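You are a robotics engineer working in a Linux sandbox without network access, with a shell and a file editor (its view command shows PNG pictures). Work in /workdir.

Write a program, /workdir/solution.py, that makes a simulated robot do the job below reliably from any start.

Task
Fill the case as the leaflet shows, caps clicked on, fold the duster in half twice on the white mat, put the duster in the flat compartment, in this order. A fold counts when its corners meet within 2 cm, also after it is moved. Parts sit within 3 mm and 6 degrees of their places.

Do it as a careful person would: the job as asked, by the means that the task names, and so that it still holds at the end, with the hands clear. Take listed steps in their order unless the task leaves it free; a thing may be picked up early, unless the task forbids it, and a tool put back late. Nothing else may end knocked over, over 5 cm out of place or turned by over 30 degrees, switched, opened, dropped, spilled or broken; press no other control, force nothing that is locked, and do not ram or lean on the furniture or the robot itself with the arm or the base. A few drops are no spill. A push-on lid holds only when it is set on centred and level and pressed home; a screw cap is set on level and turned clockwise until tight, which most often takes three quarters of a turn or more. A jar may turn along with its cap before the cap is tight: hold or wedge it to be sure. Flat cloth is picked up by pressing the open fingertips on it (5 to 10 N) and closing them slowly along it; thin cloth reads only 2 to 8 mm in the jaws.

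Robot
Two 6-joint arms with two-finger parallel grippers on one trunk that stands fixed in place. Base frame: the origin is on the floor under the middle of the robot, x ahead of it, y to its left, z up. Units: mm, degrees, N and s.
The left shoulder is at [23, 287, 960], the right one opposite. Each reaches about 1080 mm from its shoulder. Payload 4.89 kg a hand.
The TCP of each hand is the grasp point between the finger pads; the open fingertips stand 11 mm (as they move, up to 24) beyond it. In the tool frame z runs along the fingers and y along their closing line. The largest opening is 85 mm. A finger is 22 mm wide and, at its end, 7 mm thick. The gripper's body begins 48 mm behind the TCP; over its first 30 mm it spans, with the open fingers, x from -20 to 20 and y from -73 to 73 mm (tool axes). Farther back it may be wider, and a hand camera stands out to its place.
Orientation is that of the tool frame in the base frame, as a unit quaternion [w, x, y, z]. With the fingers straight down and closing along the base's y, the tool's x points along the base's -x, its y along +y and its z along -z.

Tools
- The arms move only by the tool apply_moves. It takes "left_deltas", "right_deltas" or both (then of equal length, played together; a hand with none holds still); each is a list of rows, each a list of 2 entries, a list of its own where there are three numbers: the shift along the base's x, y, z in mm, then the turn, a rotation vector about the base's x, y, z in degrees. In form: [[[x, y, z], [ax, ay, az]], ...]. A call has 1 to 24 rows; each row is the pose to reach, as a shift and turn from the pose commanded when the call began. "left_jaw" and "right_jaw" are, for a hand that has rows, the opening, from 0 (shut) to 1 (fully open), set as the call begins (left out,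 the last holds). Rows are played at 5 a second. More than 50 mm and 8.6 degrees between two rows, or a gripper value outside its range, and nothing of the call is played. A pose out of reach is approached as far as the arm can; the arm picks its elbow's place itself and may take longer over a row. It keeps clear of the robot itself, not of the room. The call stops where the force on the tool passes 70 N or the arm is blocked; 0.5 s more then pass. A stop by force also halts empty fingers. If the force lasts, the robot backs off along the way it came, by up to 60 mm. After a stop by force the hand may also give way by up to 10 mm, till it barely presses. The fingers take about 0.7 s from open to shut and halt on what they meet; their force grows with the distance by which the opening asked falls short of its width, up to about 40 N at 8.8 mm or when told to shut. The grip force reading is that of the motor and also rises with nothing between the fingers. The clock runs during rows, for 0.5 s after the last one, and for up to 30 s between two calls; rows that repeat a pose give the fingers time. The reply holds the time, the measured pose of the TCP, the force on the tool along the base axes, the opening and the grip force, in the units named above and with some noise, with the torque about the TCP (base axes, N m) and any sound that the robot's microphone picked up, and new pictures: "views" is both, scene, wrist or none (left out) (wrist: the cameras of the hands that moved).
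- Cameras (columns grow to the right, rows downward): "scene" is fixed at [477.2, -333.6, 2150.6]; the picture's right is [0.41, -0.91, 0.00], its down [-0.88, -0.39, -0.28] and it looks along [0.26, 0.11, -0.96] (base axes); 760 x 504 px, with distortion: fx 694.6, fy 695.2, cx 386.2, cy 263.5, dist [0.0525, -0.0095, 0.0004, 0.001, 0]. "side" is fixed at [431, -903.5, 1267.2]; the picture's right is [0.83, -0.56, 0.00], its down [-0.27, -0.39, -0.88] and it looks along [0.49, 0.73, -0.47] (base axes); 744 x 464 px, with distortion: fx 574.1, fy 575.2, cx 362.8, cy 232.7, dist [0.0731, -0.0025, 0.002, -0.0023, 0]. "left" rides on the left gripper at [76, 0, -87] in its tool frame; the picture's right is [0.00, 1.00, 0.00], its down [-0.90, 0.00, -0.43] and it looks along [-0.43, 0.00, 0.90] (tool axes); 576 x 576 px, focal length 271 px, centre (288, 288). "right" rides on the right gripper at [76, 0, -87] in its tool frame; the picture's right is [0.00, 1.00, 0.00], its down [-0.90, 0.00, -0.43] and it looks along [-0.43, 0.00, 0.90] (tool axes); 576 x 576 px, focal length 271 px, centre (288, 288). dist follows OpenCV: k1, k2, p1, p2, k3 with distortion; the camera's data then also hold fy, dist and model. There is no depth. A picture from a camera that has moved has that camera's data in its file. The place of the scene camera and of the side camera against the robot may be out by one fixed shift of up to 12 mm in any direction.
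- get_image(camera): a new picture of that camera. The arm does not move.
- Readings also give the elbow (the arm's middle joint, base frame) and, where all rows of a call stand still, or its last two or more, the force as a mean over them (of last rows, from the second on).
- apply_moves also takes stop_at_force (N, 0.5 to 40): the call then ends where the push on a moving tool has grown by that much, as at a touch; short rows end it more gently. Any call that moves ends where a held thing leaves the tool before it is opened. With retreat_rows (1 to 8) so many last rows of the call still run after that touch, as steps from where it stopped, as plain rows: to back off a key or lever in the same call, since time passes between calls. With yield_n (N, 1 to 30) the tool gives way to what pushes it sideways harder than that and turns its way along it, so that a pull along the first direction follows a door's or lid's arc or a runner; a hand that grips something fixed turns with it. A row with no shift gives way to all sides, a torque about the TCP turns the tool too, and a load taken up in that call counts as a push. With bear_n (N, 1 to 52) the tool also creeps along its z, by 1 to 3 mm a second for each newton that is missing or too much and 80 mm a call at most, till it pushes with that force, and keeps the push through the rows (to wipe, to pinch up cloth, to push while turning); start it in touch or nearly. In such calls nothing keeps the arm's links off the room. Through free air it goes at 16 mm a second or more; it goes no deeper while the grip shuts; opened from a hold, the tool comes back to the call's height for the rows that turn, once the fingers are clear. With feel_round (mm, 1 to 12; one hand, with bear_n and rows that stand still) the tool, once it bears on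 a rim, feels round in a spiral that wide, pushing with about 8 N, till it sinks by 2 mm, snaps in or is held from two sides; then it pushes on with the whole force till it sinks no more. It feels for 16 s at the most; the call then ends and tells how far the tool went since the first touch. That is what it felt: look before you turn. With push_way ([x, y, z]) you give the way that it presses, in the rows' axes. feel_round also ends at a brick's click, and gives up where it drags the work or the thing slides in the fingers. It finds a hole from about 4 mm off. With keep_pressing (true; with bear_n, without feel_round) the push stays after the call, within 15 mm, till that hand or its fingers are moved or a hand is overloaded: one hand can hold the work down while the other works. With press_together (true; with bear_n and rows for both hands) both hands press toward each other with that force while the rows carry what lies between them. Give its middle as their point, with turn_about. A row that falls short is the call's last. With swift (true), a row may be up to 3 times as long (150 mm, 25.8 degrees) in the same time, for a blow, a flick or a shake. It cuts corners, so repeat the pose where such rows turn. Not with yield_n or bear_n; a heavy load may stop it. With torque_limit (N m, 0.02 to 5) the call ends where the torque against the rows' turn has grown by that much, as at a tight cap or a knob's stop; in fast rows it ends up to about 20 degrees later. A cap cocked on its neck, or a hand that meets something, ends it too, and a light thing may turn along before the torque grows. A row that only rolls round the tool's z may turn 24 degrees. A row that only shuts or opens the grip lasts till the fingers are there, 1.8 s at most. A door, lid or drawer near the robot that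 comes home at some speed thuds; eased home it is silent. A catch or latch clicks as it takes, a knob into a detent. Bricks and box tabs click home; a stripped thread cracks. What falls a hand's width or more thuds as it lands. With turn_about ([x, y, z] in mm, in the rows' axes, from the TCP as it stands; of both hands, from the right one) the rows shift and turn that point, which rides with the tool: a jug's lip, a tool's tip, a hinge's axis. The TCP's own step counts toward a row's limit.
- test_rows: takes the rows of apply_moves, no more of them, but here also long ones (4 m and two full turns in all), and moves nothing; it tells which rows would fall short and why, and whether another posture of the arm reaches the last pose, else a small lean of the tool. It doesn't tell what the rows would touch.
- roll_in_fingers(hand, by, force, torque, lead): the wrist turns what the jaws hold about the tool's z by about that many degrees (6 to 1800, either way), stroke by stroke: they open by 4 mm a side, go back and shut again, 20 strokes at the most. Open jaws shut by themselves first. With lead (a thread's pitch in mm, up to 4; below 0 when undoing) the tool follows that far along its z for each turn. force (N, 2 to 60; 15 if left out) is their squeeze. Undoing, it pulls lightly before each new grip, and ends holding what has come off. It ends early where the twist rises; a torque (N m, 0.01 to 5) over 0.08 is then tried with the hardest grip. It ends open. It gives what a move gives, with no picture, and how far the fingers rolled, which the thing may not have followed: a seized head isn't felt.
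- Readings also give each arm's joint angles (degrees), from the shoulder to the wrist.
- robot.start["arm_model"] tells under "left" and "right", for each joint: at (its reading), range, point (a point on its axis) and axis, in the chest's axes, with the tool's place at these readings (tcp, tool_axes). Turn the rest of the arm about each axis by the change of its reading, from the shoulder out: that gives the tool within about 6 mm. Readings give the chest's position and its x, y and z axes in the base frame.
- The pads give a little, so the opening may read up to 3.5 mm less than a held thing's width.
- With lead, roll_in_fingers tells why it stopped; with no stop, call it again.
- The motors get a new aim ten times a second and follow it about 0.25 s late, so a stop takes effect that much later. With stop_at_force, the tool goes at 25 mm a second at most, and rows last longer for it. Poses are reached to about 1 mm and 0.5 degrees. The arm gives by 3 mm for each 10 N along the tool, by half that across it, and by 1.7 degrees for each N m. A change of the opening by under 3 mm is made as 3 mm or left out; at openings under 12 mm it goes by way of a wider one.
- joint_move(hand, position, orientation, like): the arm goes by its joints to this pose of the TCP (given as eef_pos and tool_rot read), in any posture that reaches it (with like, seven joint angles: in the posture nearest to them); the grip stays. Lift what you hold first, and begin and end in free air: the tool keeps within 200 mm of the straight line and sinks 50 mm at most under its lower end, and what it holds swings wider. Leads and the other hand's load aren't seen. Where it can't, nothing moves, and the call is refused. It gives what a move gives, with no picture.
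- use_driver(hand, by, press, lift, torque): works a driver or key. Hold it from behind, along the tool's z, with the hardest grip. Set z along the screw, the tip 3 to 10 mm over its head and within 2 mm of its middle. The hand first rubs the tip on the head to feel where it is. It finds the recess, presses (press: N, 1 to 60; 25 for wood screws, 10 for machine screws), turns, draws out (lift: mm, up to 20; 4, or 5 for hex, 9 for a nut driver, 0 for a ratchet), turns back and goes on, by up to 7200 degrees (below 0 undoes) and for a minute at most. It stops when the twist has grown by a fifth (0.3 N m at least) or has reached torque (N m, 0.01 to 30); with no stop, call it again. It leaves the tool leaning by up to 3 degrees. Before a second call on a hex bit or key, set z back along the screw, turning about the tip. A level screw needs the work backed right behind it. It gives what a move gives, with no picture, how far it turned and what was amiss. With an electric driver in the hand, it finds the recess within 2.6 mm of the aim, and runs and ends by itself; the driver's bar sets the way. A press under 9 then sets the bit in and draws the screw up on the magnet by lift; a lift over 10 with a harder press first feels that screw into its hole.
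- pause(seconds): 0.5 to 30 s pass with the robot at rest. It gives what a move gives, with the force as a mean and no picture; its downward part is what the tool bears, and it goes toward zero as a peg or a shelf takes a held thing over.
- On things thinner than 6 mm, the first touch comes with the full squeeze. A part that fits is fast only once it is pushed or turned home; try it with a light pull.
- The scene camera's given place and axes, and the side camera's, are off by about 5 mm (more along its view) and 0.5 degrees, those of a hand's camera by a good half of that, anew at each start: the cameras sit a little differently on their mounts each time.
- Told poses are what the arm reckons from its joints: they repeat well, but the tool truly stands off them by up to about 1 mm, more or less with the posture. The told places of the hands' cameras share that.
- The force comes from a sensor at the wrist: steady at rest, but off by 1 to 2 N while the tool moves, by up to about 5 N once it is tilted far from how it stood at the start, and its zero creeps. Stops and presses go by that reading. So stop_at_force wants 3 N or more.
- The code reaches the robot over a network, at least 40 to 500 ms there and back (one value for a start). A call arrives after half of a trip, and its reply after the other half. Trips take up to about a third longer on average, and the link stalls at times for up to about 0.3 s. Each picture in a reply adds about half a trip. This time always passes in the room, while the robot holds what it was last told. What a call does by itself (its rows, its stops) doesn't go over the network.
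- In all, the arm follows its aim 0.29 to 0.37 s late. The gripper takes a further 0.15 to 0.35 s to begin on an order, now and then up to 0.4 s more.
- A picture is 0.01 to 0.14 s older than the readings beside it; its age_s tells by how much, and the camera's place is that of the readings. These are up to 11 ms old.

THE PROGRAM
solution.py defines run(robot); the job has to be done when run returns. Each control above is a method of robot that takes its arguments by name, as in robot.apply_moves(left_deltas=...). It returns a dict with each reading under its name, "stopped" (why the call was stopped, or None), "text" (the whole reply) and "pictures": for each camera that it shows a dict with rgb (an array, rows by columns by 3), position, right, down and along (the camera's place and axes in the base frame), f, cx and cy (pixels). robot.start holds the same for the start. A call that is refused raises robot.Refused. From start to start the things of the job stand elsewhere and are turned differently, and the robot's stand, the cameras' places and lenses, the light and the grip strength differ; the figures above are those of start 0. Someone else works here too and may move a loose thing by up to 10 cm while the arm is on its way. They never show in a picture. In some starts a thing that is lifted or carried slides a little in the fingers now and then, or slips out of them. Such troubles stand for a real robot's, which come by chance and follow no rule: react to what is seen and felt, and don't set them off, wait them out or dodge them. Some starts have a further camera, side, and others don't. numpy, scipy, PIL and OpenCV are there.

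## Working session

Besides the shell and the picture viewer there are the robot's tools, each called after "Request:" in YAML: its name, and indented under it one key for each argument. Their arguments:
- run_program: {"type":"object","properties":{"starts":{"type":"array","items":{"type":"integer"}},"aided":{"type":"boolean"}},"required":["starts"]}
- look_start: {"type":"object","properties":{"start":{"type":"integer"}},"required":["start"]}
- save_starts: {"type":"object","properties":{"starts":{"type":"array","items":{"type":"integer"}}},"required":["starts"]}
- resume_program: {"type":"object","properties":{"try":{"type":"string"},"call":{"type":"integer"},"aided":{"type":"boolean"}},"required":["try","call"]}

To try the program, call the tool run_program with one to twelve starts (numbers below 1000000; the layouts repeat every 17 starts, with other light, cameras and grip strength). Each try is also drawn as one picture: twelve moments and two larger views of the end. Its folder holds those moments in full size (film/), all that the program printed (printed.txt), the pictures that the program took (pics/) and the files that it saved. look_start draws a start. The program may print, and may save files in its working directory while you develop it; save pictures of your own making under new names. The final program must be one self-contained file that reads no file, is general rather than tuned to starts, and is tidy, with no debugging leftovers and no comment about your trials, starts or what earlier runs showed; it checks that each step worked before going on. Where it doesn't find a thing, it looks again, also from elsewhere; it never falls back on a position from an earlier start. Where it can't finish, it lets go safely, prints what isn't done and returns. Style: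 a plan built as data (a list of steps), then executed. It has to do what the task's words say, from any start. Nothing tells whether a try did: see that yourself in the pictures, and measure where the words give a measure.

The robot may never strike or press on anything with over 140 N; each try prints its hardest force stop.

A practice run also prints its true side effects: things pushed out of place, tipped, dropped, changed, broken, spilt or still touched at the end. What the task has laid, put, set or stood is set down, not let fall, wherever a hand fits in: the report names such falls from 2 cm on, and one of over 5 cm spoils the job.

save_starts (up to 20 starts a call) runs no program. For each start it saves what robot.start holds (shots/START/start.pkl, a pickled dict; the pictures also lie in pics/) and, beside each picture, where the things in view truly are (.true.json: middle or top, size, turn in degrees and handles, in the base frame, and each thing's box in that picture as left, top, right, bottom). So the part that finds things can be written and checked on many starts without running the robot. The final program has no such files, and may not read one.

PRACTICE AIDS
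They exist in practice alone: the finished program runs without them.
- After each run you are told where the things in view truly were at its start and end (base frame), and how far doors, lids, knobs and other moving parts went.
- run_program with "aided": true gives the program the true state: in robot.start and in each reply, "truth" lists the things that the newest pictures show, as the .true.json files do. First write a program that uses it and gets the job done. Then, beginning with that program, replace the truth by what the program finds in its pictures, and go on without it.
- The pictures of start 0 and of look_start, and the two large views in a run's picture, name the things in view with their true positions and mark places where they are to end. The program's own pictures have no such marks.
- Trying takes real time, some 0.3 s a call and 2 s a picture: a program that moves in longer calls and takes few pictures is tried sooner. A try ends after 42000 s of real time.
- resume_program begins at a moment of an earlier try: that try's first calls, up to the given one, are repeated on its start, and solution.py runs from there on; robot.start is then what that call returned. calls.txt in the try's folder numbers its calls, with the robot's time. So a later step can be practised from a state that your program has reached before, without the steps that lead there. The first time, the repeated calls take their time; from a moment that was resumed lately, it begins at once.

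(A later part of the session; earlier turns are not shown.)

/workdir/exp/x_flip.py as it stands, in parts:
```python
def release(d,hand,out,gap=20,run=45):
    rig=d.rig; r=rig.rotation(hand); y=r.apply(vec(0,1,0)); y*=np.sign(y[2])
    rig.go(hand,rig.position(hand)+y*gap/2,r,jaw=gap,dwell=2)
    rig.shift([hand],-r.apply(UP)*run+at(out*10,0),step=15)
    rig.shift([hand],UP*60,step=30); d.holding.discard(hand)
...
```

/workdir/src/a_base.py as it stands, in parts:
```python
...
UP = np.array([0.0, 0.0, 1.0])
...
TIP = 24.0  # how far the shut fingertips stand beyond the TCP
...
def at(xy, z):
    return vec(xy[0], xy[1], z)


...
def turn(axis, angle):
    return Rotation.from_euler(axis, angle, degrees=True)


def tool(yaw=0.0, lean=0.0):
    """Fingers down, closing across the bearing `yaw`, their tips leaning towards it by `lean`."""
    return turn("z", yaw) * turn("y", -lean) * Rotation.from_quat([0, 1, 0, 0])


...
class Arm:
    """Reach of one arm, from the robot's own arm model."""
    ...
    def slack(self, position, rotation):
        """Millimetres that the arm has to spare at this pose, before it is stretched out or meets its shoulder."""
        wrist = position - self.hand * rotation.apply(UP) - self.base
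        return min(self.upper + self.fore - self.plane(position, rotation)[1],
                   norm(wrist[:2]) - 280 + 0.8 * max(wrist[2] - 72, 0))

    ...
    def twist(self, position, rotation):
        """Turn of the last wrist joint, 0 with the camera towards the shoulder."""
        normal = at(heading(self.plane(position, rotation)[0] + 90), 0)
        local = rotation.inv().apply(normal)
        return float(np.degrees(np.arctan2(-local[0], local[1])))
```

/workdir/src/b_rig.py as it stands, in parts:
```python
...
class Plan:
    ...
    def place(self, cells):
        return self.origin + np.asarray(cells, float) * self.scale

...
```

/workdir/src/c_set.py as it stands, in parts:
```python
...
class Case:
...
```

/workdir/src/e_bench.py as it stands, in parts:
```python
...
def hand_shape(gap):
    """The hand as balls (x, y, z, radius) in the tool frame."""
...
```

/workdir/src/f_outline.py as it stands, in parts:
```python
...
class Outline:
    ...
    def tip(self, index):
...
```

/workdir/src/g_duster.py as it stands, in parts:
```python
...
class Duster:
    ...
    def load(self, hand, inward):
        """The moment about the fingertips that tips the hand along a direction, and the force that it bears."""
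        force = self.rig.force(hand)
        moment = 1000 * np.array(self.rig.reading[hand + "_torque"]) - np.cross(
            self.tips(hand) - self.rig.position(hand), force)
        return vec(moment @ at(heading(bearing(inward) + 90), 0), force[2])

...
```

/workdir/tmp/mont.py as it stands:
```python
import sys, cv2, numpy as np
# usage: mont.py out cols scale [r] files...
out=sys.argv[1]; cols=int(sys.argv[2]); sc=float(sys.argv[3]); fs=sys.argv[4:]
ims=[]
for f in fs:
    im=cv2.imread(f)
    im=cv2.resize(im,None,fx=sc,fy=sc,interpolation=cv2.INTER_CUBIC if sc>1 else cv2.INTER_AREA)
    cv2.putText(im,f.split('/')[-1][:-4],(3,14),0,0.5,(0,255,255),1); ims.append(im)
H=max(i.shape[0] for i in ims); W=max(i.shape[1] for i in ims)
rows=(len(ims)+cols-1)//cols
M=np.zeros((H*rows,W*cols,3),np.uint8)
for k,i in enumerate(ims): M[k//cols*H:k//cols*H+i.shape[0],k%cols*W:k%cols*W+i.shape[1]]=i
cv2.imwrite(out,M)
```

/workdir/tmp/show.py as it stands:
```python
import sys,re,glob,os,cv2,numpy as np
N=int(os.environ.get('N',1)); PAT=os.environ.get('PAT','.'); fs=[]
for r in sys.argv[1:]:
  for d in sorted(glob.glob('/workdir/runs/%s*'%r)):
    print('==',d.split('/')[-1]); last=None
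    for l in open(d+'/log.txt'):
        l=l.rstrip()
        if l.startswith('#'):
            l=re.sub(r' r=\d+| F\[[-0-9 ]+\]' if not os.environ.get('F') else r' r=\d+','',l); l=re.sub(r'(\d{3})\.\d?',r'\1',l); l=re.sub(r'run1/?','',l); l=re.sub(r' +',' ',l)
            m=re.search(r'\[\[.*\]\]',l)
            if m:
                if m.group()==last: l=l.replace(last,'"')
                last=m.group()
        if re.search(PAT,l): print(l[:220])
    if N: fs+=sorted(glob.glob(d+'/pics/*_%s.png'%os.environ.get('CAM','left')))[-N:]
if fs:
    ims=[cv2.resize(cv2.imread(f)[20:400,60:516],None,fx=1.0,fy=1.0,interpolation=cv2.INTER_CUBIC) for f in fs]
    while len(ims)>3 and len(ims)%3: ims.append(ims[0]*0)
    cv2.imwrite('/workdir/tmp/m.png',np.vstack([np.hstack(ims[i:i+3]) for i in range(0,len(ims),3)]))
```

View /workdir/tmp/m.png

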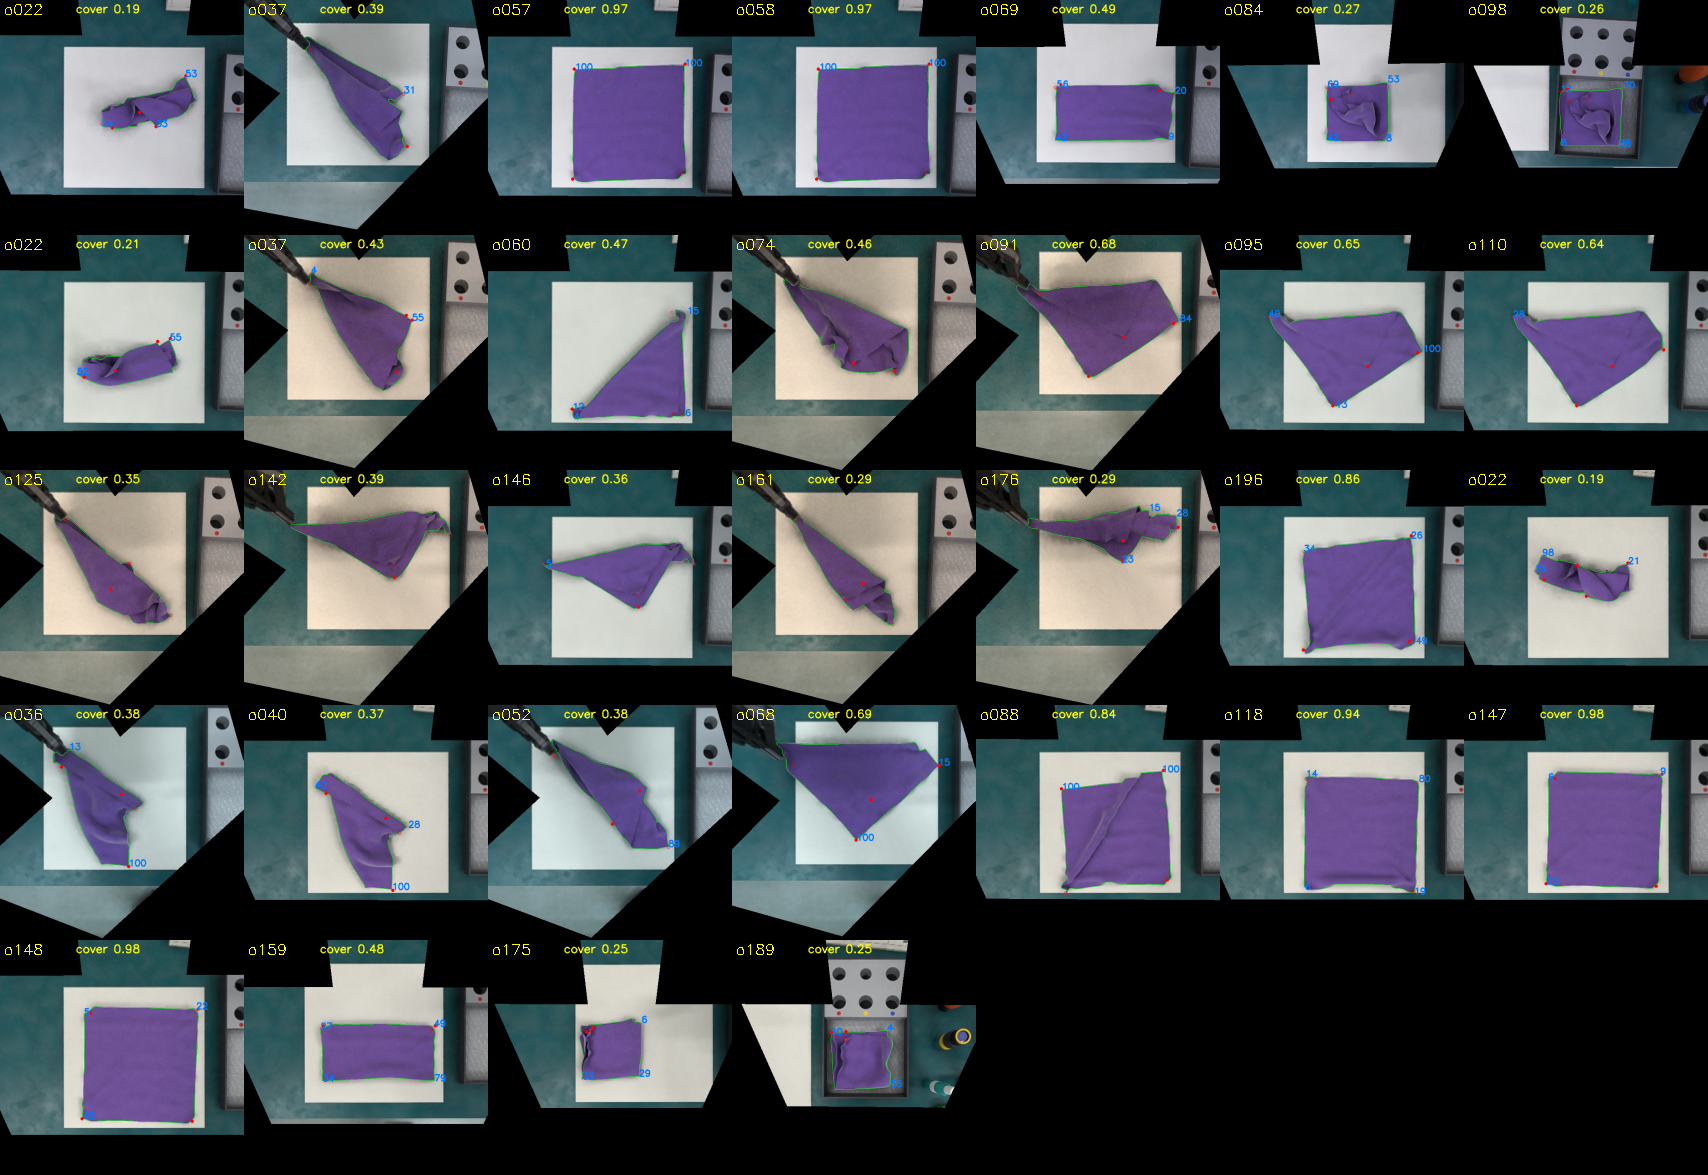

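```bash
cd /workdir && N=0 PAT='^T|stroke|peek|pinch|scoop|^#' python3 tmp/show.py 044 | cut -c1-200 | tail -75; N=0 python3 tmp/sum.py 030 | cut -c1-260
```

```text
#2 t=115 peek get_image " 0.97 z755
#3 t=117 pin l[797 286 946] g0.0/22 " 0.97 z755 left hand out of reach, approached as far as the arm can: row 3 (row 3: the arm would meet the other arm; short by 9.0 mm and 2.0 degrees)
#4 t=118 pin l[797 286 946] g0.0/21 " 0.97 z755 left hand out of reach, approached as far as the arm can: row 1 (row 1: the arm would meet the other arm; short by 20.0 mm and 3.0 degrees)
#5 t=119 pin l[798 286 923 ] g0.0/21 " 0.97 z755
T1
#6 t=121 stroke r[683 188 796] g0.0/30 " 0.97 z755
#7 t=122 stroke r[684 188 768] g0.0/30 [[918,150,744],[660,160,755],[644,418,744],[906,414,743]] 0.97 z755
#8 t=123 stroke r[684 189 766] g0.0/30 " 0.97 z755
#9 t=126 stroke/bear r[638 143 767] g0.0/30 [[874,106,742],[621,123,752],[602,377,741],[868,376,743]] 0.98 z753
#10 t=128 stroke r[636 141 799] g0.0/30 [[875,106,742],[621,124,752],[602,377,741],[868,376,743]] 0.98 z752
T2
#11 t=129 stroke r[684 189 796] g0.0/30 " 0.98 z752
#12 t=130 stroke r[684 188 768] g0.0/29 " 0.98 z752
#13 t=131 stroke r[684 189 767] g0.0/29 " 0.98 z752
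#14 t=134 stroke/bear r[639 144 766] g0.0/30 [[839,98,745],[621,124,751],[581,342,741],[827,329,743]] 0.78 z765
#15 t=136 stroke r[636 141 793] g0.0/30 [[837,98,746],[620,124,750],[577,337,740],[825,325,743]] 0.76 z770
T3
#16 t=137 stroke r[683 188 796] g0.0/30 " 0.76 z770
#17 t=138 stroke r[683 188 769] g0.0/30 " 0.76 z770
#18 t=139 stroke r[684 188 767] g0.0/30 " 0.76 z770
#19 t=141 stroke/bear r[657 161 767 ] g0.0/30 [[832,106,745],[620,124,749],[582,334,741],[807,294,743]] 0.65 z774
#20 t=143 stroke r[655 159 797] g0.0/30 [[830,105,746],[619,124,748],[583,332,741],[805,292,743]] 0.64 z782
T4
#21 t=144 stroke r[655 161 796] g0.0/30 [[830,105,746],[619,124,748],[583,332,741],[805,291,743]] 0.64 z781
#22 t=145 stroke r[655 161 769] g0.0/30 [[830,105,745],[619,124,749],[583,332,741],[804,291,743]] 0.64 z769
#23 t=149 stroke r[655 161 766] g0.0/30 [[830,105,745],[620,124,749],[583,332,741],[804,291,743]] 0.64 z769
#24 t=151 stroke r[655 161 778] g0.0/30 [[830,105,745],[619,124,748],[583,332,741],[804,291,743]] 0.64 z769
T5
#25 t=152 stroke r[665 169 796] g0.0/30 " 0.64 z769
#26 t=153 stroke r[664 169 768] g0.0/30 " 0.64 z769
#27 t=157 stroke r[664 169 766] g0.0/30 " 0.64 z769
#28 t=159 stroke r[664 169 778] g0.0/30 " 0.64 z769
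#29 t=160 l[797 285 968] g0.0/22 " 0.64 z769
#30 t=163 l[601 449 950] g0.0/21 " 0.64 z769
#31 t=165 peek r[696 202 828] g84.8/0 " 0.64 z769
#32 t=165 peek get_image " 0.64 z769
#33 t=171 r[ 299 -680 1080 ] g84.8/0 " 0.64 z769
T6 scoop + inward release
#34 t=173 scoop l[799 287 803] g44.0/0 " 0.64 z769
#35 t=175 scoop l[798 287 769] g44.0/0 " 0.64 z769
#36 t=177 scoop/bear l[800 286 764] g44.8/3 " 0.64 z769
#37 t=178 scoop/bear l[800 287 764] g44.5/2 " 0.64 z769
#38 t=180 scoop/bear l[799 286 765] g37.5/4 [[830,105,745],[619,124,748],[583,332,741],[804,292,743]] 0.64 z769
#39 t=182 scoop/bear l[795 283 766] g28.8/4 [[830,105,745],[619,124,748],[583,332,741],[804,291,743]] 0.64 z769
#40 t=183 scoop/bear l[792 281 766] g21.2/4 [[830,105,745],[619,124,748],[583,332,741],[799,287,742]] 0.63 z769
#41 t=184 scoop/bear l[787 276 766] g12.0/3 [[830,105,745],[619,124,748],[583,332,741],[790,279,742]] 0.63 z769
#42 t=186 scoop/bear l[783 272 766] g1.5/37 [[830,105,745],[619,124,748],[583,332,741],[783,272,742]] 0.62 z769
  >> scoop (True, 'left', 1.5, 'yaw -48 in -138', 'lean 4')
#43 t=188 l[783 272 766] g1.5/37 " 0.62 z769
#44 t=189 l[781 271 792 ] g1.5/37 [[830,105,745],[619,124,748],[583,332,741],[782,272,766]] 0.62 z778
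#45 t=191 l[783 272 767] g1.5/37 [[830,105,745],[619,124,748],[583,332,741],[783,273,742]] 0.62 z769
#46 t=192 l[783 272 767] g1.5/37 " 0.62 z769
#47 t=194 bear l[778 268 766] g12.0/0 [[830,105,745],[619,124,748],[583,332,741],[781,271,742]] 0.61 z769
#48 t=195 bear l[774 263 766] g24.0/0 " 0.61 z769
#49 t=196 bear l[769 260 765] g36.5/1 [[830,105,745],[619,124,748],[583,332,741],[775,269,743]] 0.59 z769
#50 t=198 bear l[795 283 764] g36.8/0 [[830,105,745],[619,124,748],[583,332,741],[787,281,743]] 0.62 z769
#51 t=200 l[796 284 802] g36.0/0 [[830,105,745],[619,124,748],[583,332,741],[790,282,743]] 0.63 z769
#52 t=203 peek l[850 280 829] g85.2/0 " 0.63 z769
#53 t=203 peek get_image " 0.63 z769
T7 cross pinch
#54 t=206 pinch l[795 136 805] g44.5/0 " 0.63 z769
#55 t=207 pinch l[795 136 766] g44.5/0 [[830,105,745],[620,124,749],[583,332,741],[790,282,743]] 0.62 z770
#56 t=208 pinch/bear l[795 137 764] g44.8/1 " 0.62 z770
#57 t=210 pinch/bear l[796 134 767] g2.5/14 [[832,113,760],[620,124,750],[583,332,741],[790,282,743]] 0.61 z769
  >> pinch (True, [2.5, 84.8])
#58 t=212 l[796 134 767] g2.5/14 " 0.61 z769
#59 t=214 l[795 136 790] g2.0/12 [[813,100,786],[620,124,750],[583,332,741],[790,282,743]] 0.61 z787
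#60 t=215 l[796 136 769] g2.0/13 [[827,109,764],[620,124,750],[583,332,741],[790,282,743]] 0.61 z769
#61 t=216 l[796 136 768] g2.0/12 [[828,110,763],[620,124,750],[583,332,741],[790,282,743]] 0.61 z769
#62 t=218 bear l[795 136 767] g20.0/0 [[829,112,759],[620,124,750],[583,332,741],[790,282,743]] 0.62 z769
#63 t=219 bear l[796 137 765] g40.0/0 [[825,116,763],[620,124,750],[583,332,741],[790,282,743]] 0.62 z769
#64 t=220 bear l[795 137 763] g52.5/1 [[828,116,760],[620,124,750],[583,332,741],[790,282,743]] 0.62 z769
#65 t=222 l[795 137 801] g52.0/0 [[830,117,755],[620,124,750],[583,332,741],[790,282,743]] 0.62 z769
#66 t=224 peek l[858 100 837] g85.2/0 " 0.62 z769
#67 t=224 peek get_image " 0.62 z769
== 030_start14
 [o022 0.19] open_out L1.2 [o034 0.39] [o039 0.37] open_out L1.5 [o054 0.57] [o059 0.54] open_out L1.5 [o072 0.73] [o077 0.70] open_out L2.0 [o089 0.68] [o094 0.64] open_out L2.0 [o106 0.39] R2.5
TROUBLE the duster could not be spread out
== 030_start2
 [o022 0.21] open_out L1.6 [o037 0.41] [o042 0.40] open_out L1.9 [o057 0.31] [o062 0.30] open_out L1.6 [o076 0.42] [o081 0.41] open_out L2.4 [o094 0.41] [o099 0.41] open_out L1.6 [o112 0.39]
TROUBLE the duster could not be spread out
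== 030_start3
 [o022 0.24] open_out L2.4 [o035 0.43] [o039 0.41] open_out L2.4 [o052 0.42] [o056 0.40] open_out L1.6 [o071 0.49] [o075 0.47] open_out L4.0 [o090 0.37] [o094 0.37] open_out L1.6 [o107 0.52] R1.9
TROUBLE the duster could not be spread out
```

```bash
cd /workdir && cp src/g_duster.py exp/old_g_duster.py && cp src/f_outline.py exp/old_f_outline.py
cat tmp/fake_cloth.py; cat > tmp/reach2.py <<'EOF'
import pickle,json,glob,numpy as np
exec(''.join(open(f).read() for f in sorted(glob.glob('/workdir/src/[a-e]*.py'))))
for s in range(17):
    st=pickle.load(open(f'/workdir/shots/{s}/start.pkl','rb'))
    T=json.load(open(glob.glob(f'/workdir/shots/{s}/pics/*scene.true.json')[0]))
    T=T if isinstance(T,list) else T.get('things',T)
    c=[t for t in T if t['name']=='eyepiece case'][0]; m=[t for t in T if t['name']=='white mat'][0]
    case=Case(c['centre'][:2],c['yaw']+90); mat=np.array(m['top'][:2])
    arm=Arm(st['arm_model']['left'],np.array(st['chest position']))
    out=[]
    for tilt in (30,40,50):
        for lean in range(0,50,2):
            r=turn('z',case.yaw)*turn('x',tilt)*tool(0,lean)
            p=at(case.place((-60,92)),770)-r.apply(UP)*TIP
            if arm.slack(p,r)>12: break
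        balls=p+r.apply(hand_shape(40)[:,:3]); 
        out.append((tilt,lean,round(arm.twist(p,r)),round(balls[-2,2]-27)))
    print(s,mat,(case.middle-mat).round(),round(case.yaw),r.apply(UP).round(2),out)
EOF
python3 tmp/reach2.py
```

```text
import sys; sys.path.insert(0,'/workdir/tmp')
from fake import *
os.makedirs('/tmp/fk',exist_ok=True); os.chdir('/tmp/fk'); os.system('rm -f /tmp/fk/*')
G={}; exec(compile(open('/workdir/solution.py').read(),'solution.py','exec'),G)
P0=G['Plan']; seq=sys.argv[2:]
class PP(P0):
    def __init__(s,*a,**k):
        f=seq.pop(0) if len(seq)>1 else seq[0]; d=pickle.load(open('/workdir/runs/'+f+'.pkl','rb'))
        s._rgb=d['rgb'].astype(np.float32); s.seen=d['seen']; s.origin=d['origin']; s.scale=d['scale']
    rgb=property(lambda s:s._rgb)
G['Plan']=PP
G['Bench'].locate_case=lambda s:None; G['Duster'].locate_mat=lambda s:None
G['Duster'].neighbour=lambda s:G['Tip'](0,s.tips('left')[:2]-250*G['heading'](45+SG*20),G['heading'](45+SG*65),90,[50,50],50,0)
SG=int(os.environ.get('SG',1))
G['run'](Fake(int(sys.argv[1])))
0 [840. 150.] [  42. -319.] -6 [ 0.54  0.62 -0.57] [(30, 18, 21, 822), (40, 24, 19, 803), (50, 28, 16, 788)]
1 [690. 300.] [ -11. -310.] 2 [-0.03  0.77 -0.64] [(30, 0, 35, 849), (40, 0, 41, 836), (50, 0, 49, 821)]
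2 [740. 250.] [  24. -296.] -3 [ 0.04  0.76 -0.64] [(30, 0, 29, 849), (40, 0, 35, 836), (50, 0, 42, 821)]
3 [440.  50.] [  -1. -305.] -1 [ 0.01  0.77 -0.64] [(30, 0, 59, 849), (40, 0, 63, 836), (50, 0, 68, 821)]
4 [690. 300.] [  -7. -294.] -1 [ 0.01  0.77 -0.64] [(30, 0, 31, 849), (40, 0, 37, 836), (50, 0, 44, 821)]
5 [690. 300.] [  16. -292.] -1 [ 0.01  0.77 -0.64] [(30, 0, 30, 849), (40, 0, 36, 836), (50, 0, 43, 821)]
6 [540. 150.] [  34. -301.] 0 [ 0.    0.77 -0.64] [(30, 0, 47, 849), (40, 0, 53, 836), (50, 0, 59, 821)]
7 [690. 300.] [  19. -302.] -3 [ 0.04  0.76 -0.64] [(30, 0, 28, 849), (40, 0, 34, 836), (50, 0, 41, 821)]
8 [790. 300.] [ -12. -308.] -8 [ 0.11  0.76 -0.64] [(30, 0, 20, 849), (40, 0, 26, 836), (50, 0, 32, 821)]
9 [740. 200.] [  38. -307.] 0 [ 0.1   0.76 -0.64] [(30, 0, 36, 849), (40, 0, 41, 836), (50, 6, 46, 816)]
10 [740. 150.] [  45. -312.] 0 [ 0.28  0.74 -0.62] [(30, 2, 38, 846), (40, 10, 41, 824), (50, 16, 44, 804)]
11 [790. 300.] [ -20. -291.] 1 [-0.01  0.77 -0.64] [(30, 0, 30, 849), (40, 0, 35, 836), (50, 0, 43, 821)]
12 [740. 200.] [  22. -302.] 5 [ 0.04  0.77 -0.64] [(30, 0, 41, 849), (40, 0, 47, 836), (50, 6, 52, 816)]
13 [690. 300.] [   2. -305.] -7 [ 0.09  0.76 -0.64] [(30, 0, 24, 849), (40, 0, 30, 836), (50, 0, 38, 821)]
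14 [790. 300.] [ -20. -298.] -3 [ 0.04  0.76 -0.64] [(30, 0, 25, 849), (40, 0, 31, 836), (50, 0, 38, 821)]
15 [790. 200.] [ -15. -300.] -2 [ 0.06  0.76 -0.64] [(30, 0, 33, 849), (40, 0, 39, 836), (50, 2, 45, 820)]
16 [690. 200.] [ -12. -305.] 1 [-0.01  0.77 -0.64] [(30, 0, 41, 849), (40, 0, 46, 836), (50, 0, 53, 821)]
```

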